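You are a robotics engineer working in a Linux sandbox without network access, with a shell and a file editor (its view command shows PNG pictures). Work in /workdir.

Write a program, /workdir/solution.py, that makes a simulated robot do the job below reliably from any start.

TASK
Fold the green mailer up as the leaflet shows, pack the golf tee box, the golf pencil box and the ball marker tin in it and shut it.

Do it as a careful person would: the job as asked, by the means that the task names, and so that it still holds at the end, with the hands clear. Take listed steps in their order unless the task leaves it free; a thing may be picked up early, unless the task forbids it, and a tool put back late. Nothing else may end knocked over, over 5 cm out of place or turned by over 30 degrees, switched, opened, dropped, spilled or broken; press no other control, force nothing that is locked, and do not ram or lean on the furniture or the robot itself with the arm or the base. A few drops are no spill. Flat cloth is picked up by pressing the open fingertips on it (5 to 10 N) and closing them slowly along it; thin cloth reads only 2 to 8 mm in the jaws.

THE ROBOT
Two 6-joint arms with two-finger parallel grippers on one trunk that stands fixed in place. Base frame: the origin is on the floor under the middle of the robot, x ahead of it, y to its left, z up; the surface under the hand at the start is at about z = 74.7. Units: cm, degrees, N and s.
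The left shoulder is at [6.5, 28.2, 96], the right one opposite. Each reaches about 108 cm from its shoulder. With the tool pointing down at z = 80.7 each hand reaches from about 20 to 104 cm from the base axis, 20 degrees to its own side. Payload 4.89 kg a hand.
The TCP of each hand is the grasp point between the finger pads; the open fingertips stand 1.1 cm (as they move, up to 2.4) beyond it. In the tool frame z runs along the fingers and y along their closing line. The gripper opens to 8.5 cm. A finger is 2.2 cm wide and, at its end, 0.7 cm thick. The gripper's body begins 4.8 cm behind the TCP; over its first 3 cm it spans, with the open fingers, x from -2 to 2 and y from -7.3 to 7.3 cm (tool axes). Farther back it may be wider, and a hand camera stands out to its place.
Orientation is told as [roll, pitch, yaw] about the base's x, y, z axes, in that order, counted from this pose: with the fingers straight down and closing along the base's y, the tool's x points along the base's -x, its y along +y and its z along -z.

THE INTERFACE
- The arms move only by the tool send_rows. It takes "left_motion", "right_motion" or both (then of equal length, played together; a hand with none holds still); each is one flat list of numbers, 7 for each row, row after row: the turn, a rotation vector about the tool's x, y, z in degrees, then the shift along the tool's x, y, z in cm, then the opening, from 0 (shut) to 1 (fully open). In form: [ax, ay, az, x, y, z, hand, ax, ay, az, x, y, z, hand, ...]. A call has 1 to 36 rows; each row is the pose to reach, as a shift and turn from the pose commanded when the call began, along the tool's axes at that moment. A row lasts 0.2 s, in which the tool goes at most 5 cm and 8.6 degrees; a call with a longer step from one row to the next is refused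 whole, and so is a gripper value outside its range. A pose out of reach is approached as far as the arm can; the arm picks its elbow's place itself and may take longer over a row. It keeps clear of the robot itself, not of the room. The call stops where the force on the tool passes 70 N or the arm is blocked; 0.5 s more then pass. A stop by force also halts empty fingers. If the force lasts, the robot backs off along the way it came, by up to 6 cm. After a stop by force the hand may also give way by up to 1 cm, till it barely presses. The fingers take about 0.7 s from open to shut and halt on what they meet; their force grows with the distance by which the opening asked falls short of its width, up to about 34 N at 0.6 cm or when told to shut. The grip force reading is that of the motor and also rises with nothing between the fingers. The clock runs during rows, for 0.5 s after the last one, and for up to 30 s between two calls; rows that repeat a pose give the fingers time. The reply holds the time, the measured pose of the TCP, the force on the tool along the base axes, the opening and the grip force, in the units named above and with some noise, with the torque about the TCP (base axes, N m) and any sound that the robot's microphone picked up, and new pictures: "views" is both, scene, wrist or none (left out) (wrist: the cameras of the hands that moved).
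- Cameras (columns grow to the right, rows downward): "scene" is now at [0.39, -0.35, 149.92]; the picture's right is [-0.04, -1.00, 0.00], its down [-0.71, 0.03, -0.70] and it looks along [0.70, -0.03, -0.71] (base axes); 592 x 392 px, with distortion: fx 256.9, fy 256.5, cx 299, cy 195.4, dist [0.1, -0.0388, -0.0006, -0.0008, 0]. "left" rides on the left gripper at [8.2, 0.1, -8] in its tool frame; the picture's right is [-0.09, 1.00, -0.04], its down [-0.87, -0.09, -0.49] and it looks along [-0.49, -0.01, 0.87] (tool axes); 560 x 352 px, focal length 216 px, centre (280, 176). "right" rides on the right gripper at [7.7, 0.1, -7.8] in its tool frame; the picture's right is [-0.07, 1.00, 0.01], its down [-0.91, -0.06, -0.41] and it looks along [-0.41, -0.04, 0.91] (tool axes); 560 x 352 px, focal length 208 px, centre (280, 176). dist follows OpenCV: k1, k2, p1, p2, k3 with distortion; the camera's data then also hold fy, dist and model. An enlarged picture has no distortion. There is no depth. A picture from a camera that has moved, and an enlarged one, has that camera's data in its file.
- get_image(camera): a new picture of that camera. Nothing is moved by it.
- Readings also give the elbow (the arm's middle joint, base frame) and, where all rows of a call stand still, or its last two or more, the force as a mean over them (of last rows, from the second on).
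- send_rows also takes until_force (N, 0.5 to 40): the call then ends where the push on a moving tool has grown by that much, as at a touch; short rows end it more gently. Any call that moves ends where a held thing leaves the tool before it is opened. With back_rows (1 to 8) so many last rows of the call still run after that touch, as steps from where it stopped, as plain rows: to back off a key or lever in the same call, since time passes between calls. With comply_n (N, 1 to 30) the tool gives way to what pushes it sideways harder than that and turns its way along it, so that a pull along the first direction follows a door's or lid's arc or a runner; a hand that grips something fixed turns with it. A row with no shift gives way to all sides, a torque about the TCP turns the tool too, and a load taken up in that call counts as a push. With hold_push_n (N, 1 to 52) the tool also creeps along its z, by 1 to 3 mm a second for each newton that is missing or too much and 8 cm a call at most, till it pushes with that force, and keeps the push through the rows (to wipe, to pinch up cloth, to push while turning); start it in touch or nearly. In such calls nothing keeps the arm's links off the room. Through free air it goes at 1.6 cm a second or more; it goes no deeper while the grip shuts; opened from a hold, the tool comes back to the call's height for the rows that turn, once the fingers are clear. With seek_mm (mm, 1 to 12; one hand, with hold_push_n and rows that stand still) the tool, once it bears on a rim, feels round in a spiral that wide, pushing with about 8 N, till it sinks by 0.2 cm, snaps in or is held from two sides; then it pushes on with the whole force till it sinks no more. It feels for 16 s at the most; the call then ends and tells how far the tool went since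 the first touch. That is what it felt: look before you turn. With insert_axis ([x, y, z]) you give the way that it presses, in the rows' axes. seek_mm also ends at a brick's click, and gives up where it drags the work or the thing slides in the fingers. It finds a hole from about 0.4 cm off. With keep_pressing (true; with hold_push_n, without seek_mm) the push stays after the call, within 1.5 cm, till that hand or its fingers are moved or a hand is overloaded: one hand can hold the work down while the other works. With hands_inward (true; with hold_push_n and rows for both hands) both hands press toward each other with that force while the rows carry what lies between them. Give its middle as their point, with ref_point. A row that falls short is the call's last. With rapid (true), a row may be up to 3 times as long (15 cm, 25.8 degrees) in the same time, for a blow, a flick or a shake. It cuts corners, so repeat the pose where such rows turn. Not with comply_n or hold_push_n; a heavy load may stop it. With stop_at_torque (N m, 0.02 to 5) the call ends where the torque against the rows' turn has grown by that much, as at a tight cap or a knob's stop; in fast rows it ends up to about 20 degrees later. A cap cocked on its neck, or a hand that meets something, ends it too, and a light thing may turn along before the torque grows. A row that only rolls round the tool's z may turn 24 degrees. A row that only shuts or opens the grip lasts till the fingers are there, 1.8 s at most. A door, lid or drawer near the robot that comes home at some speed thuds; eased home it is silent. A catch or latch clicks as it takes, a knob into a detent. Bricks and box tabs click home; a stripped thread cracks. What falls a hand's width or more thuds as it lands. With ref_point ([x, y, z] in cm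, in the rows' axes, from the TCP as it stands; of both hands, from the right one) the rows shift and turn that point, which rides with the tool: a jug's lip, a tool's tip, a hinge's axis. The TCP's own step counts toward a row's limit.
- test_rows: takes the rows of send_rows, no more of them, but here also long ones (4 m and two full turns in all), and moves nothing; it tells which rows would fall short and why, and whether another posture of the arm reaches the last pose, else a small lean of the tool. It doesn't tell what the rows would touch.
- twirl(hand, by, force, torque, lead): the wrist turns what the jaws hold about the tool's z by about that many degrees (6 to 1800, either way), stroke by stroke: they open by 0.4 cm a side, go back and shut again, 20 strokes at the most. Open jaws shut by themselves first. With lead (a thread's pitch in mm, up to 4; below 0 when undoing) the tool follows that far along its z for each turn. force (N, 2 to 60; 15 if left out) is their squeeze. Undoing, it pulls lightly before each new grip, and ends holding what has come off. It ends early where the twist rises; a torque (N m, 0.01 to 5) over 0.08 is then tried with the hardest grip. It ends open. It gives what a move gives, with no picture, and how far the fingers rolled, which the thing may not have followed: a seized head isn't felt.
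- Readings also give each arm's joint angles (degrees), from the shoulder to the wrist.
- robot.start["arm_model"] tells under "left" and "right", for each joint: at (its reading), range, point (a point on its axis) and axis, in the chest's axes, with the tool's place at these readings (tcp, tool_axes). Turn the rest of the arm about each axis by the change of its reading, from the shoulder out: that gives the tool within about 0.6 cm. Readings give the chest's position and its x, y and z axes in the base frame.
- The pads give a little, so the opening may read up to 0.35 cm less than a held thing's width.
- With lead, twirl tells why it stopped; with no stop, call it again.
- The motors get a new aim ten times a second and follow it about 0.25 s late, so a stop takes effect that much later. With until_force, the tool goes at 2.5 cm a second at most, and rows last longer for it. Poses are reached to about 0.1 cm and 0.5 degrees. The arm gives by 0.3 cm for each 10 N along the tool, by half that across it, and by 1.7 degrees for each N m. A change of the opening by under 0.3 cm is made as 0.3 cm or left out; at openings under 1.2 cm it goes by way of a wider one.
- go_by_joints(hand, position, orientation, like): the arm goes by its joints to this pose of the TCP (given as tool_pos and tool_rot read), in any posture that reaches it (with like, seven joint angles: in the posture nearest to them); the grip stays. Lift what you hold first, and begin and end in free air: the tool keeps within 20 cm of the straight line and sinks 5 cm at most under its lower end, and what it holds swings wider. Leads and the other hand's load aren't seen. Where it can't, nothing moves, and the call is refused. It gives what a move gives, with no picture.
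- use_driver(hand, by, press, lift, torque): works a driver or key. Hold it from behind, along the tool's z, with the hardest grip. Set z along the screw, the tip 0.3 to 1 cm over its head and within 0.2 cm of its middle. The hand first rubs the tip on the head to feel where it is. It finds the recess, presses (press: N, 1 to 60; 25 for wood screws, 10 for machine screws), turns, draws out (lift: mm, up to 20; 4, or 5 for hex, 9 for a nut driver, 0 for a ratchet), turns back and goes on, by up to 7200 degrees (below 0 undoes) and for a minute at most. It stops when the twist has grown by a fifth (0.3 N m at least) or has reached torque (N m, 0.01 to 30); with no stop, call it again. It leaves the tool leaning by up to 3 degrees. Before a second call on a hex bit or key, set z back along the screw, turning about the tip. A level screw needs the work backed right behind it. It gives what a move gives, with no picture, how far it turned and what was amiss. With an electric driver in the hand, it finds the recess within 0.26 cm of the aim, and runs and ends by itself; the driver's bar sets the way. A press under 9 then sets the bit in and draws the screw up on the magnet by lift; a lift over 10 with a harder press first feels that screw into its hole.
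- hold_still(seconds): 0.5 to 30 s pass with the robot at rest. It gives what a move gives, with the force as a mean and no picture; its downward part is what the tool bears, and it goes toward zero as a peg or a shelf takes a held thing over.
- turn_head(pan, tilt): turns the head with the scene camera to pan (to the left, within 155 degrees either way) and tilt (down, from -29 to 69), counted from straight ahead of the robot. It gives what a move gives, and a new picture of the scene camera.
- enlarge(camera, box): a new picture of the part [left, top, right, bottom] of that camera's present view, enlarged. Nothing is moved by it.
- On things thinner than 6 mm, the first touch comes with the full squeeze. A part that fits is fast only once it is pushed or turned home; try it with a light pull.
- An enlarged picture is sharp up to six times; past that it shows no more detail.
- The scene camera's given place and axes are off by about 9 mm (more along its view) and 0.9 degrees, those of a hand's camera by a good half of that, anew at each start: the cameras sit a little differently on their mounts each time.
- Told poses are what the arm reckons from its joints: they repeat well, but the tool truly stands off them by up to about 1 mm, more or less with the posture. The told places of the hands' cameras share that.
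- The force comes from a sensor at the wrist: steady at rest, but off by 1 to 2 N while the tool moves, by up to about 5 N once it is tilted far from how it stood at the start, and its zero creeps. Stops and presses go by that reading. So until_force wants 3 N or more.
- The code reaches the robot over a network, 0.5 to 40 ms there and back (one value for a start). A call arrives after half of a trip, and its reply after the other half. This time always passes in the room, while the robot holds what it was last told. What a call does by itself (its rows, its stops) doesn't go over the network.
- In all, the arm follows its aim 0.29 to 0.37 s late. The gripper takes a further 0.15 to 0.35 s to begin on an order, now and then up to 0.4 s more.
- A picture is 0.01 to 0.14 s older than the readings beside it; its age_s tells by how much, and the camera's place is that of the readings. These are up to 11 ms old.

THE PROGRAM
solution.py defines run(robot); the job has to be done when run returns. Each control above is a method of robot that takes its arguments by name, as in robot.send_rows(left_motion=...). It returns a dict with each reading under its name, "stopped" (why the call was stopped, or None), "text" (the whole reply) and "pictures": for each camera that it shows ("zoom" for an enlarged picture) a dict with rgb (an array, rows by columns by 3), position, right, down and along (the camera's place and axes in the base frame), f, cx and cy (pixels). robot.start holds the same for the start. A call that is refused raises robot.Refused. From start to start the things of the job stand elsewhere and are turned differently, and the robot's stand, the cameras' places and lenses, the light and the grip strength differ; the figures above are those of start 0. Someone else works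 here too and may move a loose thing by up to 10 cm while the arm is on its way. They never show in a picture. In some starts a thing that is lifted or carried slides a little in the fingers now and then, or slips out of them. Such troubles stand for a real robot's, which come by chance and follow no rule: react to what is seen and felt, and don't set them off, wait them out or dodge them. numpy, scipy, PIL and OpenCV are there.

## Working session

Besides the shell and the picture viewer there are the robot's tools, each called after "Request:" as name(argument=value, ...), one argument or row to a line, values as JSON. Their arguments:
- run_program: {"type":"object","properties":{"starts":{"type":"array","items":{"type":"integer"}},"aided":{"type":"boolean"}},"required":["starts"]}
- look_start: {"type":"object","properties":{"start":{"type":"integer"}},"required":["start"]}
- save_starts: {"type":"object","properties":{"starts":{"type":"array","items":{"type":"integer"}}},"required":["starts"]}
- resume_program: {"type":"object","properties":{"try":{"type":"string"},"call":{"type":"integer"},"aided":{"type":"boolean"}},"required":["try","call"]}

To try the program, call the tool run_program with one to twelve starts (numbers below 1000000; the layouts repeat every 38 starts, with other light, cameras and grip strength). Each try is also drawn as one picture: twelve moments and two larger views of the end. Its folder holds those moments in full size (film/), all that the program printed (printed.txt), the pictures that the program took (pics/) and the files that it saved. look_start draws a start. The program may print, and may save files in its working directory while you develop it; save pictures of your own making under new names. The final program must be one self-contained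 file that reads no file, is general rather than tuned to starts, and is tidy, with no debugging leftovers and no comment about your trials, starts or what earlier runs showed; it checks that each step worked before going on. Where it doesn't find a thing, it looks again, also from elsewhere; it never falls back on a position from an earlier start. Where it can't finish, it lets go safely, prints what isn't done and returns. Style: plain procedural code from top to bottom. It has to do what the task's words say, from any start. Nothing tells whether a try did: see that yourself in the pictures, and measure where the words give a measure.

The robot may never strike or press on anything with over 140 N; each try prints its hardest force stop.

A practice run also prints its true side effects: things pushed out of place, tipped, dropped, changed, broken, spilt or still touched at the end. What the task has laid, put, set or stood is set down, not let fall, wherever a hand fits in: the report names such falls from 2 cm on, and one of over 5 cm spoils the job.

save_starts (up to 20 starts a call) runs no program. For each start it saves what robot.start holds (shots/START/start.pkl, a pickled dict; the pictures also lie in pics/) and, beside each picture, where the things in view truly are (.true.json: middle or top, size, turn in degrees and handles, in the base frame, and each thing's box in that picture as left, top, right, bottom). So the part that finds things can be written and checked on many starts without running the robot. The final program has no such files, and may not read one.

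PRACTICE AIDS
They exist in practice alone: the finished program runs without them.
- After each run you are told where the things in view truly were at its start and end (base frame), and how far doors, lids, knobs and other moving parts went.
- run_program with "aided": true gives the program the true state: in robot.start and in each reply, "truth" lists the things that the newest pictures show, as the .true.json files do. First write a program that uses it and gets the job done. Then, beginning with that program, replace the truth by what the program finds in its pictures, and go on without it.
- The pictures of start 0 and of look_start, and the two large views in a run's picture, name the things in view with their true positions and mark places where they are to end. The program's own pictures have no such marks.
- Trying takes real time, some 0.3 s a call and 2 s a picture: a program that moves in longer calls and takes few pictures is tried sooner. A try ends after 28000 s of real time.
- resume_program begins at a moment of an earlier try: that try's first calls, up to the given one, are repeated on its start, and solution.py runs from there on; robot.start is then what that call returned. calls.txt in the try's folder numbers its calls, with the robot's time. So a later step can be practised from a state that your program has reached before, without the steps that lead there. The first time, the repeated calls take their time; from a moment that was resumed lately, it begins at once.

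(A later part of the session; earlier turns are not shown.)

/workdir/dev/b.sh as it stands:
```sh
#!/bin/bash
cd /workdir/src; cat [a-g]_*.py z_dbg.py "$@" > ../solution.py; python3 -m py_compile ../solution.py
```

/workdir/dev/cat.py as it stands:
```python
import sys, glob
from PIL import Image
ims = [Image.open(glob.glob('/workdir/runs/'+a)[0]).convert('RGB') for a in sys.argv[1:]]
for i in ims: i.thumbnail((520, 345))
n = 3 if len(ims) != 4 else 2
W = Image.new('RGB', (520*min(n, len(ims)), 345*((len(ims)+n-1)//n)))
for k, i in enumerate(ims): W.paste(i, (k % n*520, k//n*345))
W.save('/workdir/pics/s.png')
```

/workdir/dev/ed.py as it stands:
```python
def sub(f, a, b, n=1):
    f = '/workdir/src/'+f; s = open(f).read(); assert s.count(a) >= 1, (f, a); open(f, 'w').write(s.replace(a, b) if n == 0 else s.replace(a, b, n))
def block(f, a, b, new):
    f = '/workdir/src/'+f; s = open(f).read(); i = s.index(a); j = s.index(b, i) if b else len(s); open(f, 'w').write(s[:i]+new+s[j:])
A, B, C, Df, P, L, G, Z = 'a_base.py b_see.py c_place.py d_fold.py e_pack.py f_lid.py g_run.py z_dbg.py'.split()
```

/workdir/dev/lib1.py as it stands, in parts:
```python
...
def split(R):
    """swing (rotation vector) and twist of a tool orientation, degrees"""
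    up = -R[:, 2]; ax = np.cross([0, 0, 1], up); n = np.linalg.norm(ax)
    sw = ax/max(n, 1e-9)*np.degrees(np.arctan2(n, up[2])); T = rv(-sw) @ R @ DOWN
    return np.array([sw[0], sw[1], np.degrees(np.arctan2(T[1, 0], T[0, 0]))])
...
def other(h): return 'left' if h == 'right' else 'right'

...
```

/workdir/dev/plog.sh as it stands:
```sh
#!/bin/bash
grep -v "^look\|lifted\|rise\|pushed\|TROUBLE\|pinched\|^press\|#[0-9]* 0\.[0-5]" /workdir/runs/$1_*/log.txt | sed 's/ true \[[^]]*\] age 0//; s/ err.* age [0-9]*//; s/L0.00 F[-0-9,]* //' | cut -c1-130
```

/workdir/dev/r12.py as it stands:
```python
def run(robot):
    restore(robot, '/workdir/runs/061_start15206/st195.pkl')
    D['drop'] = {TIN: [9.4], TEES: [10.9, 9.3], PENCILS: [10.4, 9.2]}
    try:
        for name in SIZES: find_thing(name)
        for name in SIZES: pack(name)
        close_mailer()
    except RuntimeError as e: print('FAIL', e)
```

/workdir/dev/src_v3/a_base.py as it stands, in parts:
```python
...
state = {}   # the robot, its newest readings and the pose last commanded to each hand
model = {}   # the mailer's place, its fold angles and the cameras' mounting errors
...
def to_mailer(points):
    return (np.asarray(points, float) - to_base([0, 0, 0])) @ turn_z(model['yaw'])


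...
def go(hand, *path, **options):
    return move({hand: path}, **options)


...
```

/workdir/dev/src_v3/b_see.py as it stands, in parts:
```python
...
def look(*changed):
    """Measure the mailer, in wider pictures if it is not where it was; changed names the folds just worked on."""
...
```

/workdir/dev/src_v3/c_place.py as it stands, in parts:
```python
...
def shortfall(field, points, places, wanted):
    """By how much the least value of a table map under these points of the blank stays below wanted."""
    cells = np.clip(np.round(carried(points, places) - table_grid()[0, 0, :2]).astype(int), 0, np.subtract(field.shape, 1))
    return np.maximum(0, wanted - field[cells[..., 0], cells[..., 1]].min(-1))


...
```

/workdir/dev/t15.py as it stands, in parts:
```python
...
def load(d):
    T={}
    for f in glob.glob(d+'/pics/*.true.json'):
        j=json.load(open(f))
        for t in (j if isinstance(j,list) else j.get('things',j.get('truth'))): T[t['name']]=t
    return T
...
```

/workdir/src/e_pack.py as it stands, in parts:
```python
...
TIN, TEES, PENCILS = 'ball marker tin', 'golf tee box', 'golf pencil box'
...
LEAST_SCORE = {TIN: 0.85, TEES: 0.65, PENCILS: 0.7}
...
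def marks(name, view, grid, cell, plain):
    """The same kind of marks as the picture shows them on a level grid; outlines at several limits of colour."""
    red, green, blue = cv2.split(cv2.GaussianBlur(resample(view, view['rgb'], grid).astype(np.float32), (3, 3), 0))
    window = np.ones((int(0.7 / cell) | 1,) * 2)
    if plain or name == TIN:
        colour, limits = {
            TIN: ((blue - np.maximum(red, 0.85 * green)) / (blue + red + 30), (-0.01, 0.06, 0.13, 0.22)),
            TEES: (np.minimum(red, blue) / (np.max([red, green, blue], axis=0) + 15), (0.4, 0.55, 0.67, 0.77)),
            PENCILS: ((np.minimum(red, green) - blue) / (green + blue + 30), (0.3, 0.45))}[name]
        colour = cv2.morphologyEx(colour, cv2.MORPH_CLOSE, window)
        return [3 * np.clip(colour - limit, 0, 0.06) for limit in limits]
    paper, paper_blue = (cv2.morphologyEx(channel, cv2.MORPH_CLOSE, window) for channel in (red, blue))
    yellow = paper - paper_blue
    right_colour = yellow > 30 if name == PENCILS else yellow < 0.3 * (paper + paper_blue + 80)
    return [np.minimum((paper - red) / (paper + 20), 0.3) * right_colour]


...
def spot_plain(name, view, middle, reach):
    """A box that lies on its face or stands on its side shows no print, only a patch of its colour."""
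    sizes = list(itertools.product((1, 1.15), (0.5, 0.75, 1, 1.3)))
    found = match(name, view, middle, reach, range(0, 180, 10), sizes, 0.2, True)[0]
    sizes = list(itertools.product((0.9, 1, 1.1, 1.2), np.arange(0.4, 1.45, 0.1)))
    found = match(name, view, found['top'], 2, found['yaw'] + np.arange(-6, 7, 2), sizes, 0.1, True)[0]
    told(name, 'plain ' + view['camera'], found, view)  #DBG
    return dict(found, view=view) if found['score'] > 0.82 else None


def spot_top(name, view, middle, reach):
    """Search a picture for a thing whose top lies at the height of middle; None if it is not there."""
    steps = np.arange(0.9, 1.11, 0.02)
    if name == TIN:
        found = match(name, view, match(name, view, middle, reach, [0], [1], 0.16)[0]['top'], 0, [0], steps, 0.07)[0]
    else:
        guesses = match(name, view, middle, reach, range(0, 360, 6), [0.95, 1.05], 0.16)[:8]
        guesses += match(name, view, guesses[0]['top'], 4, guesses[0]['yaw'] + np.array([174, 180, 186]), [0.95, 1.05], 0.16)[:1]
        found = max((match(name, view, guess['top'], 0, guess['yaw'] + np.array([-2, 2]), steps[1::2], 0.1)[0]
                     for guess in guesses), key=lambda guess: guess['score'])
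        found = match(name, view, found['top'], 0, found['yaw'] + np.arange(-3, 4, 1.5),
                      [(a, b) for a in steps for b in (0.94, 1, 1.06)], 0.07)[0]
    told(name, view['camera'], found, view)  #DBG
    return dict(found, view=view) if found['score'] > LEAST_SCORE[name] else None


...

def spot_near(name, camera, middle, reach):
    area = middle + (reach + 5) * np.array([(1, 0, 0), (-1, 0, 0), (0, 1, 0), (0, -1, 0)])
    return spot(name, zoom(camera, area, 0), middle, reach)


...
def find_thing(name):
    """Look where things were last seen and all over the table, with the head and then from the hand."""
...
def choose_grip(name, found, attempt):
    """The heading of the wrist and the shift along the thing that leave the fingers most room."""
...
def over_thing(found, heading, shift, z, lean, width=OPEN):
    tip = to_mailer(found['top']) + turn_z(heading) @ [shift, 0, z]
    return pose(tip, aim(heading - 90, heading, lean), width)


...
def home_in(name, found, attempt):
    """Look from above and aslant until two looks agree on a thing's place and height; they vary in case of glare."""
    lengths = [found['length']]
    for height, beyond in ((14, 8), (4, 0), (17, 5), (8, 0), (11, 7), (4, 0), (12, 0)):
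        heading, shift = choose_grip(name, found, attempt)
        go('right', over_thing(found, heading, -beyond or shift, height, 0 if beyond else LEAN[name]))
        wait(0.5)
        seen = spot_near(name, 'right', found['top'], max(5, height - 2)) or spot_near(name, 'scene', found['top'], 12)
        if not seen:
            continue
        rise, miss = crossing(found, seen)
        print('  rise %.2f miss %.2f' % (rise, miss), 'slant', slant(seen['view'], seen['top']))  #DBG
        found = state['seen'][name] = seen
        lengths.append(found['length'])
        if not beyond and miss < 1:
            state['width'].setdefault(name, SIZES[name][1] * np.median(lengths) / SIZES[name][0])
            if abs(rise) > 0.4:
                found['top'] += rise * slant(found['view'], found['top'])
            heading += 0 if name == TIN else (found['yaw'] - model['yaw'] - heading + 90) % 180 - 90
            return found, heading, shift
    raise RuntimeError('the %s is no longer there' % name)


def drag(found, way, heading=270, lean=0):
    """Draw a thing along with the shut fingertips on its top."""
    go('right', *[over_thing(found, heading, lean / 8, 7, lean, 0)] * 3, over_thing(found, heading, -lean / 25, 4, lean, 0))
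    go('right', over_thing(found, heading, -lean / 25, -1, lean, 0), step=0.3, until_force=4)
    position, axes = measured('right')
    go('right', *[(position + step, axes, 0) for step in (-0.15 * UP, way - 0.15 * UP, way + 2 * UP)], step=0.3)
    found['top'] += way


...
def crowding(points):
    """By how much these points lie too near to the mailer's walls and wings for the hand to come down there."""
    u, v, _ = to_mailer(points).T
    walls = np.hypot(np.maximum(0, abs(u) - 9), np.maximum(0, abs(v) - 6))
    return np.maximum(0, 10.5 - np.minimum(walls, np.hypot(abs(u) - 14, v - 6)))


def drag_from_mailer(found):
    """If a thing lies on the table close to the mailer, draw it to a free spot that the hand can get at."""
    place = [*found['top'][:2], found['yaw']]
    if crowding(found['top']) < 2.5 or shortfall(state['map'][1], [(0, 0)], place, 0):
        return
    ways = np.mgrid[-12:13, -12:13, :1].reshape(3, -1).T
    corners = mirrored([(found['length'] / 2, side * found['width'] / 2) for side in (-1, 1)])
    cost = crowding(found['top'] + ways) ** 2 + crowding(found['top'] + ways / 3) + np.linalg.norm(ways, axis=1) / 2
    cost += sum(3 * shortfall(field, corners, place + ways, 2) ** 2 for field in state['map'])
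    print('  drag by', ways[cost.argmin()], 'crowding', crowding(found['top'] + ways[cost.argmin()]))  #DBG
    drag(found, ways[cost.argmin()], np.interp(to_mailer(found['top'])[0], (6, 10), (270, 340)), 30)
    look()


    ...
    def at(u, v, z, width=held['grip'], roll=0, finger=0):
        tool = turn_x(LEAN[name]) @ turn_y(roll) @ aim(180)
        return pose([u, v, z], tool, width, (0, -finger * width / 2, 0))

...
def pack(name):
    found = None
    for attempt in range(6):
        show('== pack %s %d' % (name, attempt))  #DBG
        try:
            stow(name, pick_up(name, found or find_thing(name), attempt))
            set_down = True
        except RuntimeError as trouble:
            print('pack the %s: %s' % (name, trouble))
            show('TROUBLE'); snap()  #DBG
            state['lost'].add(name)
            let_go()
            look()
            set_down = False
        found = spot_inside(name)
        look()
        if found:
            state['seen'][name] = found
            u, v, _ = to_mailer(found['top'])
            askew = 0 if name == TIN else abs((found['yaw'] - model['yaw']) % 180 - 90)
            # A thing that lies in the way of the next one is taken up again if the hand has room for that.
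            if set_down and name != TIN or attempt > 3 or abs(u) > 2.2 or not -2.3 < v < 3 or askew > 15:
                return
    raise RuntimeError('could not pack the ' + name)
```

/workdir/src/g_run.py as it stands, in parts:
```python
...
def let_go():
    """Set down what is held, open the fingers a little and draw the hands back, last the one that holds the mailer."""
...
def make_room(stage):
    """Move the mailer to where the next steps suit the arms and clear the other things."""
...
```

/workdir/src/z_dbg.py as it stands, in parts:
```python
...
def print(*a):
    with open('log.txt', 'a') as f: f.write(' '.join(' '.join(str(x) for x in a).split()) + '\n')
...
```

Request:
resume_program(
  try="061_start15206",
  call=195,
  aided=true,
)

```text
start 15206: the program ran to its end; ended at 958 s after 317 calls; force stops 1, the hardest at 70 N; side effects: none; picture: runs/081_start15206/film.png
truly, at the start (base frame, cm): green mailer middle [76.7, 17.2, 75.5], turned -76.0 degrees; golf tee box middle [49.8, -11.9, 76.6], turned -72.0 degrees; green mailer inside top [77.0, 17.3, 75.6], turned -76.0 degrees; golf pencil box middle [55.3, -17.2, 76.6], turned -148.0 degrees; ball marker tin middle [58.0, -22.2, 76.5], turned 0.0 degrees; green mailer left front ear middle [65.1, 25.7, 75.5], turned to -0.0 degrees (shut 90.0, open 0.0); green mailer left wall top middle [72.6, 33.2, 75.5], turned to 0.0 degrees (shut 90.0, open 0.0); green mailer left inner wall middle [71.7, 37.0, 75.5], turned to 0.0 degrees (shut 90.0, open 0.0); green mailer left outer wall middle [73.6, 29.4, 75.5], turned to -0.0 degrees (shut 90.0, open 0.0); green mailer front wall middle [67.7, 15.0, 75.5], turned to 0.0 degrees (shut 90.0, open 0.0);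 green mailer left back ear middle [82.8, 30.2, 75.5], turned to 0.0 degrees (shut 90.0, open 0.0); green mailer back wall middle [85.7, 19.5, 75.5], turned to -0.0 degrees (shut 90.0, open 0.0); green mailer left lid wing middle [91.9, 31.8, 75.5], turned to 0.0 degrees (shut 90.0, open 0.0); green mailer right front ear middle [70.5, 4.3, 75.5], turned to -0.0 degrees (shut 90.0, open 0.0); gift tray middle [54.2, -18.2, 75.8], turned -146.0 degrees; green mailer right outer wall middle [79.7, 5.1, 75.5], turned to -0.0 degrees (shut 90.0, open 0.0)
truly, at the end (base frame, cm): green mailer middle [62.0, 14.7, 75.5], turned -72.0 degrees; golf tee box middle [68.5, -14.9, 76.2], turned -160.0 degrees; green mailer inside top [62.4, 14.8, 75.6], turned -72.0 degrees; golf pencil box middle [69.2, -10.6, 76.1], turned -160.0 degrees; ball marker tin middle [66.4, 10.2, 76.4], turned 2.0 degrees; green mailer right lid wing middle [70.7, 6.5, 88.2], turned to -0.3 degrees (shut 90.0, open 0.0); green mailer left lid wing middle [64.3, 26.3, 88.2], turned to 0.0 degrees (shut 90.0, open 0.0); green mailer tuck flap middle [67.5, 16.4, 97.0], turned to 0.7 degrees (shut 90.0, open 0.0); green mailer left wall top middle [59.4, 22.8, 82.8], turned to 90.2 degrees (shut 90.0, open 0.0); green mailer right wall top middle [64.7, 6.6, 82.8], turned to 90.6 degrees (shut 90.0, open 0.0); green mailer lid middle [67.5, 16.4, 88.3], turned to 0.1 degrees (shut 90.0, open 0.0); green mailer left outer wall middle [59.3, 23.1, 79.1], turned to 89.6 degrees (shut 90.0, open 0.0); green mailer right outer wall middle [64.8, 6.2, 79.1], turned to 89.6 degrees (shut 90.0, open 0.0); green mailer left inner wall middle [59.5, 22.4, 79.2], turned to 89.2 degrees (shut 90.0, open 0.0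); green mailer right inner wall middle [64.5, 6.9, 79.2], turned to 88.9 degrees (shut 90.0, open 0.0); green mailer left back ear middle [62.4, 23.7, 79.0], turned to 89.5 degrees (shut 90.0, open 0.0)
truly, parts that move: green mailer left front ear turns from 90 (shut) to 0 (open) degrees: -0 at the start, -9.6 to 149.9 on the way, 89.5 at the end; green mailer left wall top turns from 90 (shut) to 0 (open) degrees: 0 at the start, 0 to 98 on the way, 90.2 at the end; green mailer left inner wall turns from 90 (shut) to 0 (open) degrees: 0 at the start, 0 to 109.6 on the way, 89.2 at the end; green mailer left outer wall turns from 90 (shut) to 0 (open) degrees: -0 at the start, -0.8 to 90.3 on the way, 89.6 at the end; green mailer front wall turns from 90 (shut) to 0 (open) degrees: 0 at the start, 0 to 139.8 on the way, 90 at the end; green mailer left back ear turns from 90 (shut) to 0 (open) degrees: 0 at the start, -41.4 to 143.3 on the way, 89.5 at the end; green mailer back wall turns from 90 (shut) to 0 (open) degrees: -0 at the start, -0 to 151.3 on the way, 89.8 at the end; green mailer left lid wing turns from 90 (shut) to 0 (open) degrees: 0 at the start, 0 to 0 on the way, 0 at the end
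```

```bash
cd /workdir; dev/plog.sh 081 | cut -c1-120; cd runs; ls 081_start15206/fit*.jpg | tr '\n' ' '
```

```text
scene #197 0.97 at [35.57 -6.74] 88 LW 5.0,5.0 err [ 0.46 0.2 -0.01] 0
scene #198 0.91 at [ 25.21 -14.32] 16 LW 8.0,4.3 err [ 0.21 -0.03 -0.01] -0
scene #199 0.95 at [30.62 -8.92] 120 LW 9.0,3.2 err [ 0.31 -0.13 0.09] 0
== pack ball marker tin 0 #199
scene #200 0.97 at [35.6 -6.8] 88 LW 5.0,5.0 err [ 0.43 0.25 -0.01] 0
right #203 1.00 at [35.96 -6.55] 88 LW 4.8,4.8 err [ 0.07 0. -0.01] 0
right #206 0.97 at [35.88 -6.71] 88 LW 4.7,4.7 err [ 0.15 0.16 -0.01] 0
gripped 1.26 24.5N c3.80 h255 s0.0 #209 R4.60 F-0,-1,-1 M0.0,-0.2,-0 t0
pack the ball marker tin: test drop 9.4
== pack ball marker tin 1 #232
scene #233 0.96 at [16.35 0.65] 88 LW 4.8,4.8 err [ 0.21 0.67 -0.51] 0 tilt 180
drag by [-3 -3 0] crowding 0.5545145200673609
right #244 1.00 at [19.36 -1.78] 88 LW 4.5,4.5 err [ 0.08 -0. -0.51] 0 tilt 180
right #247 0.95 at [19.33 -2.4 ] 88 LW 4.5,4.5 err [ 0.11 0.62 -0.51] 0 tilt 180
gripped 1.21 24.1N c3.80 h270 s0.0 #250 R4.60 F-1,-0,1 M-0.1,-1.4,6 t0
down 0.66/0.79 u 1.50 v 1.70 #254 R4.60 F-1,-0,2 M-0.1,-1.4,6 t0
right #262 0.98 at [5.09 2.71] 88 LW 4.8,4.8 err [ 0.21 0.05 -0.01] 0 tilt 180
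== pack golf tee box 0 #267
scene #268 0.90 at [ 23.96 -16.21] 11 LW 8.0,4.3 err [ 0.21 -0.06 -0.01] -0
right #271 0.92 at [ 24.21 -16.47] 11 LW 8.2,4.3 err [-0.04 0.2 -0.01] -0
right #274 0.91 at [ 24.17 -16.49] 11 LW 8.2,4.3 err [-0.01 0.22 -0.01] -0
gripped 1.39 8.2N c3.91 h371 s1.0 #277 R4.24 F-0,0,0 M0.1,-0.1,-0 t0
pack the golf tee box: test drop 10.9
plain right #292 0.86 at [ 0.03 -1.52] 177 LW 8.7,2.7 err [11.88 1.51 2.29] -80 tilt 90
== pack golf pencil box 0 #297
scene #298 0.95 at [ 29.86 -11.31] 115 LW 9.0,3.2 err [ 0.34 -0.17 0.09] 0
right #301 0.95 at [ 30.04 -11.55] 115 LW 9.2,3.2 err [0.16 0.07 0.09] 0
right #304 0.71 at [ 30.01 -11.5 ] 115 LW 9.4,3.2 err [0.19 0.02 0.09] 0
gripped 0.97 9.5N c2.92 h295 s1.5 #307 R3.28 F-0,0,0 M0.1,-0.1,-0 t0
pack the golf pencil box: test drop 10.4
== pack golf pencil box 1 #330
plain scene #331 0.80 at [9.99 4.69] 87 LW 8.5,1.3 err [ 0.39 -5.65 5.89] 3 tilt 72
plain scene #332 0.82 at [10.03 4.83] 87 LW 8.5,1.3 err [ 0.35 -5.79 5.89] 3 tilt 72
plain scene #333 0.82 at [10. 4.84] 87 LW 8.5,1.3 err [ 0.38 -5.8 5.89] 3 tilt 72
drag by [ -7 -10 0] crowding 0.4746506016365899
right #345 0.96 at [11. -1.44] 91 LW 9.0,3.2 err [ 0.06 0.07 -0.31] 0
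right #348 0.93 at [10.86 -1.76] 91 LW 9.0,3.2 err [ 0.2 0.39 -0.31] 0
STOP#352 stopped in row 5 (right hand): the force on the tool passed its limit at 70 N (the reading
pack the golf pencil box: a move was stopped in row 5 (right hand): the force on the tool passed its limit at 70 N (the 
== pack golf pencil box 2 #371
plain scene #372 0.82 at [10.48 -3.98] 74 LW 8.5,2.0 err [ 0.2 2.28 -0.31] 16
drag by [ 4 -8 0] crowding 0.13714153120430694
right #384 0.94 at [20.09 -0.29] 92 LW 9.0,3.2 err [ 0.17 0.01 -0.31] 0
scene #388 0.92 at [19.88 -0.52] 92 LW 9.0,3.2 err [ 0.38 0.24 -0.31] 0
pack the golf pencil box: the fingers did not get down beside the golf pencil box
== pack golf pencil box 3 #413
scene #414 0.94 at [21.41 -0.78] 92 LW 9.2,3.2
right #417 0.94 at [21.64 -0.56] 92 LW 9.0,3.2
scene #421 0.95 at [21.4 -0.75] 92 LW 9.0,3.2
pack the golf pencil box: the fingers did not get down beside the golf pencil box
== pack golf pencil box 4 #446
scene #447 0.94 at [22.86 -1.04] 92 LW 9.2,3.2
right #450 0.94 at [23.04 -0.78] 92 LW 9.0,3.2
scene #454 0.94 at [22.82 -1.04] 92 LW 9.0,3.2
pack the golf pencil box: the fingers did not get down beside the golf pencil box
== pack golf pencil box 5 #479
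scene #480 0.95 at [24.34 -1.29] 92 LW 9.0,3.2
right #483 0.93 at [24.63 -1.07] 92 LW 9.0,3.2
right #486 0.65 at [24.64 -1.39] 92 LW 9.0,3.2
scene #487 0.90 at [24.34 -1.3 ] 92 LW 9.0,3.2
pack the golf pencil box: the fingers did not get down beside the golf pencil box
FAIL could not pack the golf pencil box
081_start15206/fit221.jpg 081_start15206/fit232.jpg 081_start15206/fit241.jpg 081_start15206/fit267.jpg 081_start15206/fit289.jpg 081_start15206/fit297.jpg 081_start15206/fit319.jpg 081_start15206/fit330.jpg 081_start15206/fit342.jpg 081_start15206/fit360.jpg 081_start15206/fit371.jpg 081_start15206/fit381.jpg 081_start15206/fit402.jpg 081_start15206/fit413.jpg 081_start15206/fit435.jpg 081_start15206/fit446.jpg 081_start15206/fit468.jpg 081_start15206/fit479.jpg 081_start15206/fit501.jpg 081_start15206/fit512.jpg 
```

```bash
cd /workdir && grep "^look" runs/081_start15206/log.txt | head -5 | cut -c1-80; cd runs; d=081_start15206; python3 ../dev/cat.py $d/it244.jpg $d/it247.jpg $d/it292.jpg $d/it298.jpg $d/it345.jpg $d/it487.jpg; python3 - <<'EOF'
import json,glob
for f in sorted(glob.glob('/workdir/runs/081_start15206/pics/*.true.json'))[:0]: print(f)
import pickle
for n in (233,244,247):
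    v,m,a,fr,t=pickle.load(open('/workdir/runs/081_start15206/it%d.pkl'%n,'rb'))
    print(n,[ (k,x['centre'],x.get('yaw'),x.get('now')) for k,x in fr.items() if k in('green mailer','right wing')])
EOF
```

```text
look #221 t527 at 63.1,14.1,-87.8 ag 0.93 err 0.08,-0.14,-0.2 z0.09 LWT=84/90 LI
look #232 t538 at 63.1,14.1,-87.8 ag 0.93 err 0.09,-0.15,-0.2 z0.09 LWT=84/90 LI
look #241 t555 at 63.1,14.1,-87.8 ag 0.93 err 0.09,-0.14,-0.2 z0.09 LWT=84/90 LI
look #267 t594 at 62.8,14.2,-82.5 ag 0.93 err 0.06,-0.11,-0.5 z0.09 LWT=84/90 LI
look #289 t626 at 62.8,14.2,-82.7 ag 0.92 err 0.10,-0.11,-0.3 z0.09 LWT=84/90 LI
233 [('green mailer', [63.0, 14.0, 75.5], -88.0, None), ('right wing', [69.1, 3.8, 88.2], None, 0.5)]
244 [('green mailer', [63.0, 14.0, 75.5], -88.0, None), ('right wing', [69.1, 3.8, 88.2], None, 0.5)]
247 [('green mailer', [61.7, 14.1, 75.5], -82.0, None), ('right wing', [68.7, 4.6, 88.2], None, 0.9)]
```

View /workdir/pics/s.png

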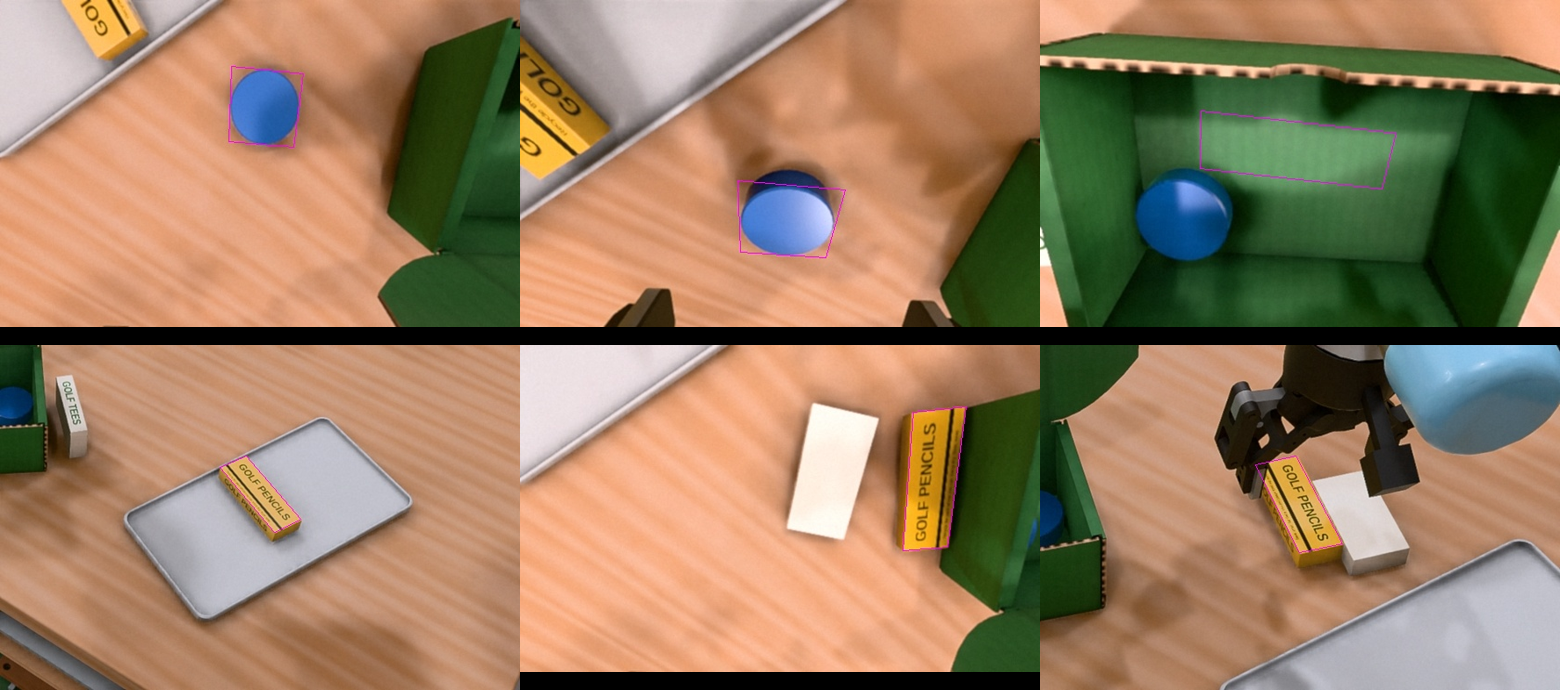

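```bash
cd /workdir/dev && cat > /tmp/e6.py <<'EOF'
exec(open('ed.py').read())
sub(P, '''            TEES: (np.minimum(red, blue) / (np.max([red, green, blue], axis=0) + 15), (0.4, 0.55, 0.67, 0.77)),
''', '''            TEES: (np.min([red, blue, red + blue - green], 0) / (np.max([red, green, blue], 0) + 15), (0.5, 0.6, 0.7, 0.78)),
''')
block(P, 'def drag_from_mailer(', '    ways = np.mgrid[-12', '''def drag_from_mailer(found):
    """Draw a thing that lies close to the mailer to a free spot of the table that the hand can get at."""
''')
sub(P, "corners, place + ways, 2)", "corners, ways + [*found['top'][:2], found['yaw']], 2)")
sub(P, '''        drag_from_mailer(found)
''', '''        on_tray = shortfall(state['map'][1], [(0, 0)], [*found['top'][:2], 0], 0)
        if crowding(found['top']) > 2.5 and not on_tray:
            drag_from_mailer(found)
            found = find_thing(name)
''')
sub(P, '''step=0.3)
    found['top'] += way
''', '''step=0.3)
''')
sub(P, '''        heading, shift = choose_grip(name, found, attempt)
        go('right', over_thing(found, heading, -beyond or shift,''', '''        if crowding(found['top']) > 4:
            raise RuntimeError('the %s lies too near to the mailer' % name)
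        if beyond and crowding(found['top']):
            height += 5
        heading, shift = choose_grip(name, found, attempt)
        go('right', over_thing(found, heading, -beyond or shift,''')
sub(P, '''            let_go()
            look()
            set_down''', '''            let_go()
            look()
            make_room('lid')
            set_down''')
sub(P, "for attempt in range(6):\n        try:\n            stow", "for attempt in range(8):\n        try:\n            stow")
EOF
python3 /tmp/e6.py; ./b.sh ../dev/r12.py; cat > t17.py <<'EOF'
# crowding of things at the normal packing place, from past run outputs (st pickles)
import pickle,glob,sys
sys.path.insert(0,'/workdir'); import solution as S, numpy as np
out=[]
for d in sorted(glob.glob('/workdir/runs/0[45]*_start*')):
    f=sorted(glob.glob(d+'/it*.pkl'))[:3]
    if len(f)<3: continue
    c=[]
    for x in f:
        v,m,a,fr,t=pickle.load(open(x,'rb')); S.model.update(m); c.append((round(float(S.crowding(a[2]['top'])),1),)+tuple(S.to_mailer(a[2]['top'])[:2].round()))
    out.append((max(c, key=lambda c:(c[0],-c[1])),d.split('/')[-1]))
print(len(out)); [print(o) for o in sorted(out,key=lambda o:(-o[0][0],o[0][1]))[:6]]
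EOF
python3 t17.py
```

```text
29
((0.0, np.float64(-9.0), np.float64(-21.0)), '049_start82')
((0.0, np.float64(18.0), np.float64(-22.0)), '044_start43')
((0.0, np.float64(18.0), np.float64(-22.0)), '053_start195')
((0.0, np.float64(18.0), np.float64(-23.0)), '053_start81')
((0.0, np.float64(23.0), np.float64(-4.0)), '053_start10')
((0.0, np.float64(24.0), np.float64(-22.0)), '044_start13')Traceback (most recent call last):
  File "/tmp/e6.py", line 32, in <module>
    sub(P, "for attempt in range(6):\n        try:\n            stow", "for attempt in range(8):\n        try:\n            stow")
    ~~~^^^^^^^^^^^^^^^^^^^^^^^^^^^^^^^^^^^^^^^^^^^^^^^^^^^^^^^^^^^^^^^^^^^^^^^^^^^^^^^^^^^^^^^^^^^^^^^^^^^^^^^^^^^^^^^^^^^^^^^^^^^
  File "<string>", line 2, in sub
AssertionError: ('/workdir/src/e_pack.py', 'for attempt in range(6):\n        try:\n            stow')
```

Request:
resume_program(
  try="061_start15206",
  call=195,
  aided=true,
)

```text
start 15206: the program ran to its end; ended at 895 s after 256 calls; force stops 0; side effects: gift tees was dropped, not set down; golf tee box was let fall 7 cm into its place; picture: runs/082_start15206/film.png
truly, at the start (base frame, cm): green mailer middle [76.7, 17.2, 75.5], turned -76.0 degrees; golf tee box middle [49.8, -11.9, 76.6], turned -72.0 degrees; green mailer inside top [77.0, 17.3, 75.6], turned -76.0 degrees; golf pencil box middle [55.3, -17.2, 76.6], turned -148.0 degrees; ball marker tin middle [58.0, -22.2, 76.5], turned 0.0 degrees; green mailer left front ear middle [65.1, 25.7, 75.5], turned to -0.0 degrees (shut 90.0, open 0.0); green mailer left wall top middle [72.6, 33.2, 75.5], turned to 0.0 degrees (shut 90.0, open 0.0); green mailer left inner wall middle [71.7, 37.0, 75.5],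 turned to 0.0 degrees (shut 90.0, open 0.0); green mailer left outer wall middle [73.6, 29.4, 75.5], turned to -0.0 degrees (shut 90.0, open 0.0); green mailer front wall middle [67.7, 15.0, 75.5], turned to 0.0 degrees (shut 90.0, open 0.0); green mailer left back ear middle [82.8, 30.2, 75.5], turned to 0.0 degrees (shut 90.0, open 0.0); green mailer back wall middle [85.7, 19.5, 75.5], turned to -0.0 degrees (shut 90.0, open 0.0); green mailer left lid wing middle [91.9, 31.8, 75.5], turned to 0.0 degrees (shut 90.0, open 0.0); green mailer right front ear middle [70.5, 4.3, 75.5], turned to -0.0 degrees (shut 90.0, open 0.0); gift tray middle [54.2, -18.2, 75.8], turned -146.0 degrees; green mailer right outer wall middle [79.7, 5.1, 75.5], turned to -0.0 degrees (shut 90.0, open 0.0)
truly, at the end (base frame, cm): green mailer middle [63.0, 13.9, 75.5], turned -88.0 degrees; golf tee box middle [63.3, -0.9, 76.2], turned -176.0 degrees; green mailer inside top [63.4, 13.9, 75.6], turned -88.0 degrees; golf pencil box middle [55.3, -17.2, 76.6], turned -148.0 degrees; ball marker tin middle [65.9, 8.9, 76.4], turned 13.0 degrees; green mailer right lid wing middle [69.1, 3.7, 88.2], turned to 0.5 degrees (shut 90.0, open 0.0); green mailer left lid wing middle [68.4, 24.5, 88.2], turned to 0.0 degrees (shut 90.0, open 0.0); green mailer tuck flap middle [68.7, 14.1, 97.0], turned to 0.7 degrees (shut 90.0, open 0.0); green mailer right wall top middle [63.3, 5.4, 82.8], turned to 88.7 degrees (shut 90.0, open 0.0); green mailer left wall top middle [62.7, 22.4, 82.8], turned to 90.2 degrees (shut 90.0, open 0.0); green mailer lid middle [68.7, 14.1, 88.3], turned to 0.7 degrees (shut 90.0, open 0.0); green mailer right outer wall middle [63.3, 5.0, 79.1], turned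 to 89.6 degrees (shut 90.0, open 0.0); green mailer left outer wall middle [62.7, 22.7, 79.1], turned to 89.6 degrees (shut 90.0, open 0.0); green mailer right inner wall middle [63.3, 5.8, 79.2], turned to 90.7 degrees (shut 90.0, open 0.0); green mailer left inner wall middle [62.7, 22.0, 79.2], turned to 89.2 degrees (shut 90.0, open 0.0); green mailer left back ear middle [65.9, 22.5, 79.0], turned to 89.5 degrees (shut 90.0, open 0.0)
truly, parts that move: green mailer left front ear turns from 90 (shut) to 0 (open) degrees: -0 at the start, -0 to 89.5 on the way, 89.5 at the end; green mailer left wall top turns from 90 (shut) to 0 (open) degrees: 0 at the start, 0 to 90.2 on the way, 90.2 at the end; green mailer left inner wall turns from 90 (shut) to 0 (open) degrees: 0 at the start, 0 to 89.2 on the way, 89.2 at the end; green mailer left outer wall turns from 90 (shut) to 0 (open) degrees: -0 at the start, -0 to 89.6 on the way, 89.6 at the end; green mailer front wall turns from 90 (shut) to 0 (open) degrees: 0 at the start, 0 to 90 on the way, 90 at the end; green mailer left back ear turns from 90 (shut) to 0 (open) degrees: 0 at the start, 0 to 89.5 on the way, 89.5 at the end; green mailer back wall turns from 90 (shut) to 0 (open) degrees: -0 at the start, -0 to 89.4 on the way, 89.4 at the end; green mailer left lid wing turns from 90 (shut) to 0 (open) degrees: 0 at the start, 0 to 0 on the way, 0 at the end
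```

```bash
cd /workdir && dev/plog.sh 082 | cut -c1-120 | tail -n +9; cd runs; d=082_start15206; python3 ../dev/cat.py $(ls $d/it*.jpg | tail -1) $(ls $d/fit*.jpg | tail -1)
```

```text
pack the ball marker tin: test drop 9.4
== pack ball marker tin 1 #232
scene #233 0.96 at [17.83 0.83] 88 LW 4.8,4.8 err [ 0.23 0.64 -0.51] 0 tilt 180
drag by [-3 -2 0] crowding 0.47162803269259435
scene #242 0.96 at [19.75 -2.25] 88 LW 4.8,4.8 err [ 0.3 0.64 -0.51] 0 tilt 180
right #245 1.00 at [19.93 -1.63] 88 LW 4.6,4.6 err [ 0.13 0.01 -0.51] 0 tilt 180
right #248 0.95 at [19.9 -2.18] 88 LW 4.5,4.5 err [ 0.15 0.56 -0.51] 0 tilt 180
gripped 1.24 24.3N c3.80 h270 s0.0 #251 R4.60 F-1,-1,0 M0.1,-0.2,-0 t0
down 0.70/0.76 u 1.50 v 1.70 #255 R4.60 F-0,-0,1 M0.1,-0.2,-0 t0
right #263 0.98 at [5.23 2.55] 88 LW 4.8,4.8 err [ 0.07 -0. -0.01] 0 tilt 180
== pack golf tee box 0 #268
scene #269 0.91 at [ 25.14 -14.26] 16 LW 8.0,4.3 err [ 0.21 -0.05 -0.01] -0
right #272 0.91 at [ 25.41 -14.5 ] 16 LW 8.2,4.3 err [-0.06 0.19 -0.01] -0
right #275 0.92 at [ 25.38 -14.52] 16 LW 8.2,4.3 err [-0.03 0.21 -0.01] -0
gripped 1.19 8.9N c3.91 h376 s1.0 #278 R4.24 F-0,0,0 M0.1,-0.2,-0 t0
pack the golf tee box: test drop 10.9
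plain right #293 0.60 at [-12.51 4.53] 104 LW 7.8,1.8 err [24.33 -5.13 0.59] -12 tilt 90
== pack golf tee box 1 #301
plain scene #302 0.98 at [11.67 1.15] 92 LW 8.7,1.8 err [ 0.16 -1.74 2.09] 0 tilt 90
drag by [ 1 -12 0] crowding 0.0
scene #312 0.66 at [ 28.96 -10.24] 120 LW 7.8,4.3 err [-14.12 9.83 -0.41] -28 tilt 180
plain right #315 0.81 at [32.96 -7.45] 120 LW 10.4,1.8 err [-18.13 7.04 -0.41] -28 tilt 180
scene #316 0.65 at [ 29.02 -10.42] 119 LW 7.8,4.3 err [-14.19 10.01 -0.41] -27 tilt 180
plain right #319 0.76 at [ 23.35 -10.46] 38 LW 10.4,1.8 err [-8.52 10.05 -0.41] 54 tilt 180
plain scene #320 1.00 at [14.67 -0.83] 92 LW 7.8,4.1 err [ 0.17 0.42 -0.41] 0 tilt 180
pack the golf tee box: the golf tee box lies too near to the mailer
plain right #331 0.62 at [-12.51 4.11] 104 LW 7.8,1.8 err [27.35 -4.52 -1.91] -12 tilt 180
== pack golf tee box 2 #339
scene #340 0.67 at [28.79 -9.94] 120 LW 7.8,4.3 err [-13.94 9.53 -0.41] -28 tilt 180
plain right #343 0.81 at [ 28.36 -10.28] 120 LW 10.4,1.8 err [-13.51 9.87 -0.41] -28 tilt 180
scene #344 0.68 at [ 29.06 -10.42] 120 LW 7.8,4.3 err [-14.21 10.02 -0.41] -28 tilt 180
plain right #347 0.73 at [ 23.97 -11.06] 46 LW 10.4,1.8 err [-9.12 10.66 -0.41] 46 tilt 180
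plain scene #348 0.99 at [14.7 -0.83] 92 LW 7.8,4.1 err [ 0.15 0.42 -0.41] 0 tilt 180
pack the golf tee box: the golf tee box lies too near to the mailer
plain right #359 0.62 at [-12.51 3.92] 102 LW 7.8,1.8 err [27.35 -4.33 -1.91] -10 tilt 180
== pack golf tee box 3 #367
scene #368 0.68 at [28.78 -9.9 ] 120 LW 7.8,4.3 err [-13.95 9.5 -0.41] -28 tilt 180
plain right #371 0.81 at [32.71 -7.39] 120 LW 10.4,1.8 err [-17.88 6.99 -0.41] -28 tilt 180
scene #372 0.67 at [28.73 -9.91] 119 LW 7.8,4.3 err [-13.89 9.51 -0.41] -27 tilt 180
plain right #375 0.72 at [ 23.3 -10.13] 34 LW 10.4,1.8 err [-8.46 9.74 -0.41] 58 tilt 180
plain scene #376 0.99 at [14.63 -0.84] 92 LW 7.8,4.1 err [ 0.21 0.44 -0.41] 0 tilt 180
pack the golf tee box: the golf tee box lies too near to the mailer
plain right #387 0.63 at [-12.49 3.82] 102 LW 7.8,1.8 err [27.34 -4.22 -1.91] -10 tilt 180
== pack golf tee box 4 #395
scene #396 0.65 at [ 29.05 -10.4 ] 119 LW 8.0,4.3 err [-14.22 9.98 -0.41] -27 tilt 180
plain right #399 0.81 at [ 20.86 -15.33] 122 LW 10.4,1.8 err [-6.03 14.92 -0.41] -30 tilt 180
scene #400 0.66 at [28.72 -9.93] 120 LW 7.8,4.3 err [-13.89 9.51 -0.41] -28 tilt 180
plain right #403 0.76 at [35.76 -8.48] 120 LW 10.4,6.0 err [-20.93 8.06 -0.41] -28 tilt 180
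plain scene #404 0.99 at [14.62 -0.85] 92 LW 7.8,4.1 err [ 0.21 0.44 -0.41] 0 tilt 180
pack the golf tee box: the golf tee box lies too near to the mailer
plain right #418 0.60 at [ 5.94 -5.71] 174 LW 8.7,2.3 err [ 8.9 5.31 -0.21] -82 tilt 180
== pack golf tee box 5 #423
scene #424 0.68 at [28.78 -9.89] 120 LW 7.8,4.3 err [-13.94 9.49 -0.41] -28 tilt 180
plain right #427 0.81 at [ 28.18 -10.33] 120 LW 9.6,1.8 err [-13.33 9.93 -0.41] -28 tilt 180
scene #428 0.66 at [28.75 -9.91] 119 LW 7.8,4.3 err [-13.9 9.52 -0.41] -27 tilt 180
plain right #431 0.79 at [ 23.25 -10.31] 36 LW 10.4,1.8 err [-8.4 9.92 -0.41] 56 tilt 180
plain scene #432 0.99 at [14.65 -0.84] 92 LW 7.8,4.1 err [ 0.2 0.45 -0.41] 0 tilt 180
pack the golf tee box: the golf tee box lies too near to the mailer
plain right #443 0.61 at [-12.44 3.82] 104 LW 7.8,1.8 err [27.28 -4.22 -1.91] -12 tilt 180
plain right #446 0.63 at [ 6.04 -5.82] 176 LW 8.7,2.3 err [ 8.8 5.42 -0.21] -84 tilt 180
plain right #446 0.62 at [-4.26 -6.25] 4 LW 8.7,2.3 err [19.1 5.86 -1.91] 88 tilt 180
FAIL could not pack the golf tee box
```

View /workdir/pics/s.png

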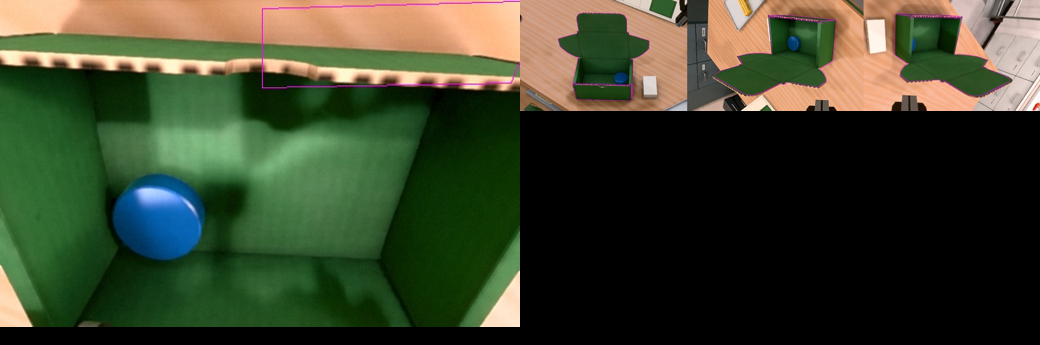

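```bash
cd /workdir/dev; cat > /tmp/e7.py <<'EOF'
exec(open('ed.py').read())
sub(P, "found['score'] > 0.82 else", "found['score'] > 0.85 else")
block(P, "    return dict(found, view=view) if found['score'] > LEAST_SCORE[name] else None", 'def spot_near(', '''    taken = any(np.linalg.norm(other['top'] - found['top']) < 3 for key, other in state['seen'].items() if key != name)
    return dict(found, view=view) if found['score'] > max(LEAST_SCORE[name], 0.75 * taken) else None


def spot(name, view, middle, reach):
    found = spot_top(name, view, middle, reach)
    if name == TIN or name not in state['lost'] or found and found['score'] > 0.78:
        return found
    return spot_plain(name, view, middle, reach) or found


''')
sub(P, "for attempt in range(6):", "for attempt in range(8):")
EOF
python3 /tmp/e7.py; sed -i 's/TIN: \[9.4\], //' r12.py; ./b.sh ../dev/r12.py; grep -n "range(8)" ../src/e_pack.py
```

```text
382:    for attempt in range(8):
```

Request:
resume_program(
  try="061_start15206",
  call=195,
  aided=true,
)

```text
start 15206: the program ran to its end; ended at 1432 s after 526 calls; force stops 0; side effects: none; picture: runs/083_start15206/film.png
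truly, at the start (base frame, cm): green mailer middle [76.7, 17.2, 75.5], turned -76.0 degrees; golf tee box middle [49.8, -11.9, 76.6], turned -72.0 degrees; green mailer inside top [77.0, 17.3, 75.6], turned -76.0 degrees; golf pencil box middle [55.3, -17.2, 76.6], turned -148.0 degrees; ball marker tin middle [58.0, -22.2, 76.5], turned 0.0 degrees; green mailer left front ear middle [65.1, 25.7, 75.5], turned to -0.0 degrees (shut 90.0, open 0.0); green mailer left wall top middle [72.6, 33.2, 75.5], turned to 0.0 degrees (shut 90.0, open 0.0); green mailer left inner wall middle [71.7, 37.0, 75.5], turned to 0.0 degrees (shut 90.0, open 0.0); green mailer left outer wall middle [73.6, 29.4, 75.5], turned to -0.0 degrees (shut 90.0, open 0.0); green mailer front wall middle [67.7, 15.0, 75.5], turned to 0.0 degrees (shut 90.0, open 0.0); green mailer left back ear middle [82.8, 30.2, 75.5], turned to 0.0 degrees (shut 90.0, open 0.0); green mailer back wall middle [85.7, 19.5, 75.5], turned to -0.0 degrees (shut 90.0, open 0.0); green mailer left lid wing middle [91.9, 31.8, 75.5], turned to 0.0 degrees (shut 90.0, open 0.0); green mailer right front ear middle [70.5, 4.3, 75.5], turned to -0.0 degrees (shut 90.0, open 0.0); gift tray middle [54.2, -18.2, 75.8], turned -146.0 degrees; green mailer right outer wall middle [79.7, 5.1, 75.5], turned to -0.0 degrees (shut 90.0, open 0.0)
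truly, at the end (base frame, cm): green mailer middle [63.1, 14.3, 75.5], turned -89.0 degrees; golf tee box middle [63.8, 18.8, 76.5], turned -178.0 degrees; green mailer inside top [63.5, 14.3, 75.6], turned -89.0 degrees; golf pencil box middle [67.5, -9.5, 76.1], turned 175.0 degrees; ball marker tin middle [66.0, 9.1, 76.4], turned 14.0 degrees; green mailer right lid wing middle [69.1, 4.0, 88.2], turned to 0.4 degrees (shut 90.0, open 0.0); green mailer left lid wing middle [68.6, 24.8, 88.2], turned to 0.0 degrees (shut 90.0, open 0.0); green mailer tuck flap middle [68.8, 14.4, 97.0], turned to 0.7 degrees (shut 90.0, open 0.0); green mailer left wall top middle [62.9, 22.8, 82.8], turned to 90.2 degrees (shut 90.0, open 0.0); green mailer right wall top middle [63.3, 5.8, 82.8], turned to 88.7 degrees (shut 90.0, open 0.0); green mailer lid middle [68.8, 14.4, 88.3], turned to 0.6 degrees (shut 90.0, open 0.0); green mailer left outer wall middle [62.9, 23.1, 79.1], turned to 89.6 degrees (shut 90.0, open 0.0); green mailer right outer wall middle [63.3, 5.4, 79.1], turned to 89.6 degrees (shut 90.0, open 0.0); green mailer left inner wall middle [62.9, 22.4, 79.2], turned to 89.2 degrees (shut 90.0, open 0.0); green mailer right inner wall middle [63.3, 6.1, 79.2], turned to 90.7 degrees (shut 90.0, open 0.0); green mailer left back ear middle [66.0, 22.9, 79.0], turned to 89.5 degrees (shut 90.0, open 0.0)
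truly, parts that move: green mailer left front ear turns from 90 (shut) to 0 (open) degrees: -0 at the start, -0 to 89.5 on the way, 89.5 at the end; green mailer left wall top turns from 90 (shut) to 0 (open) degrees: 0 at the start, 0 to 90.2 on the way, 90.2 at the end; green mailer left inner wall turns from 90 (shut) to 0 (open) degrees: 0 at the start, 0 to 89.2 on the way, 89.2 at the end; green mailer left outer wall turns from 90 (shut) to 0 (open) degrees: -0 at the start, -0 to 89.6 on the way, 89.6 at the end; green mailer front wall turns from 90 (shut) to 0 (open) degrees: 0 at the start, 0 to 90 on the way, 90 at the end; green mailer left back ear turns from 90 (shut) to 0 (open) degrees: 0 at the start, 0 to 89.5 on the way, 89.5 at the end; green mailer back wall turns from 90 (shut) to 0 (open) degrees: -0 at the start, -0 to 89.4 on the way, 89.4 at the end; green mailer left lid wing turns from 90 (shut) to 0 (open) degrees: 0 at the start, 0 to 0 on the way, 0 at the end
```

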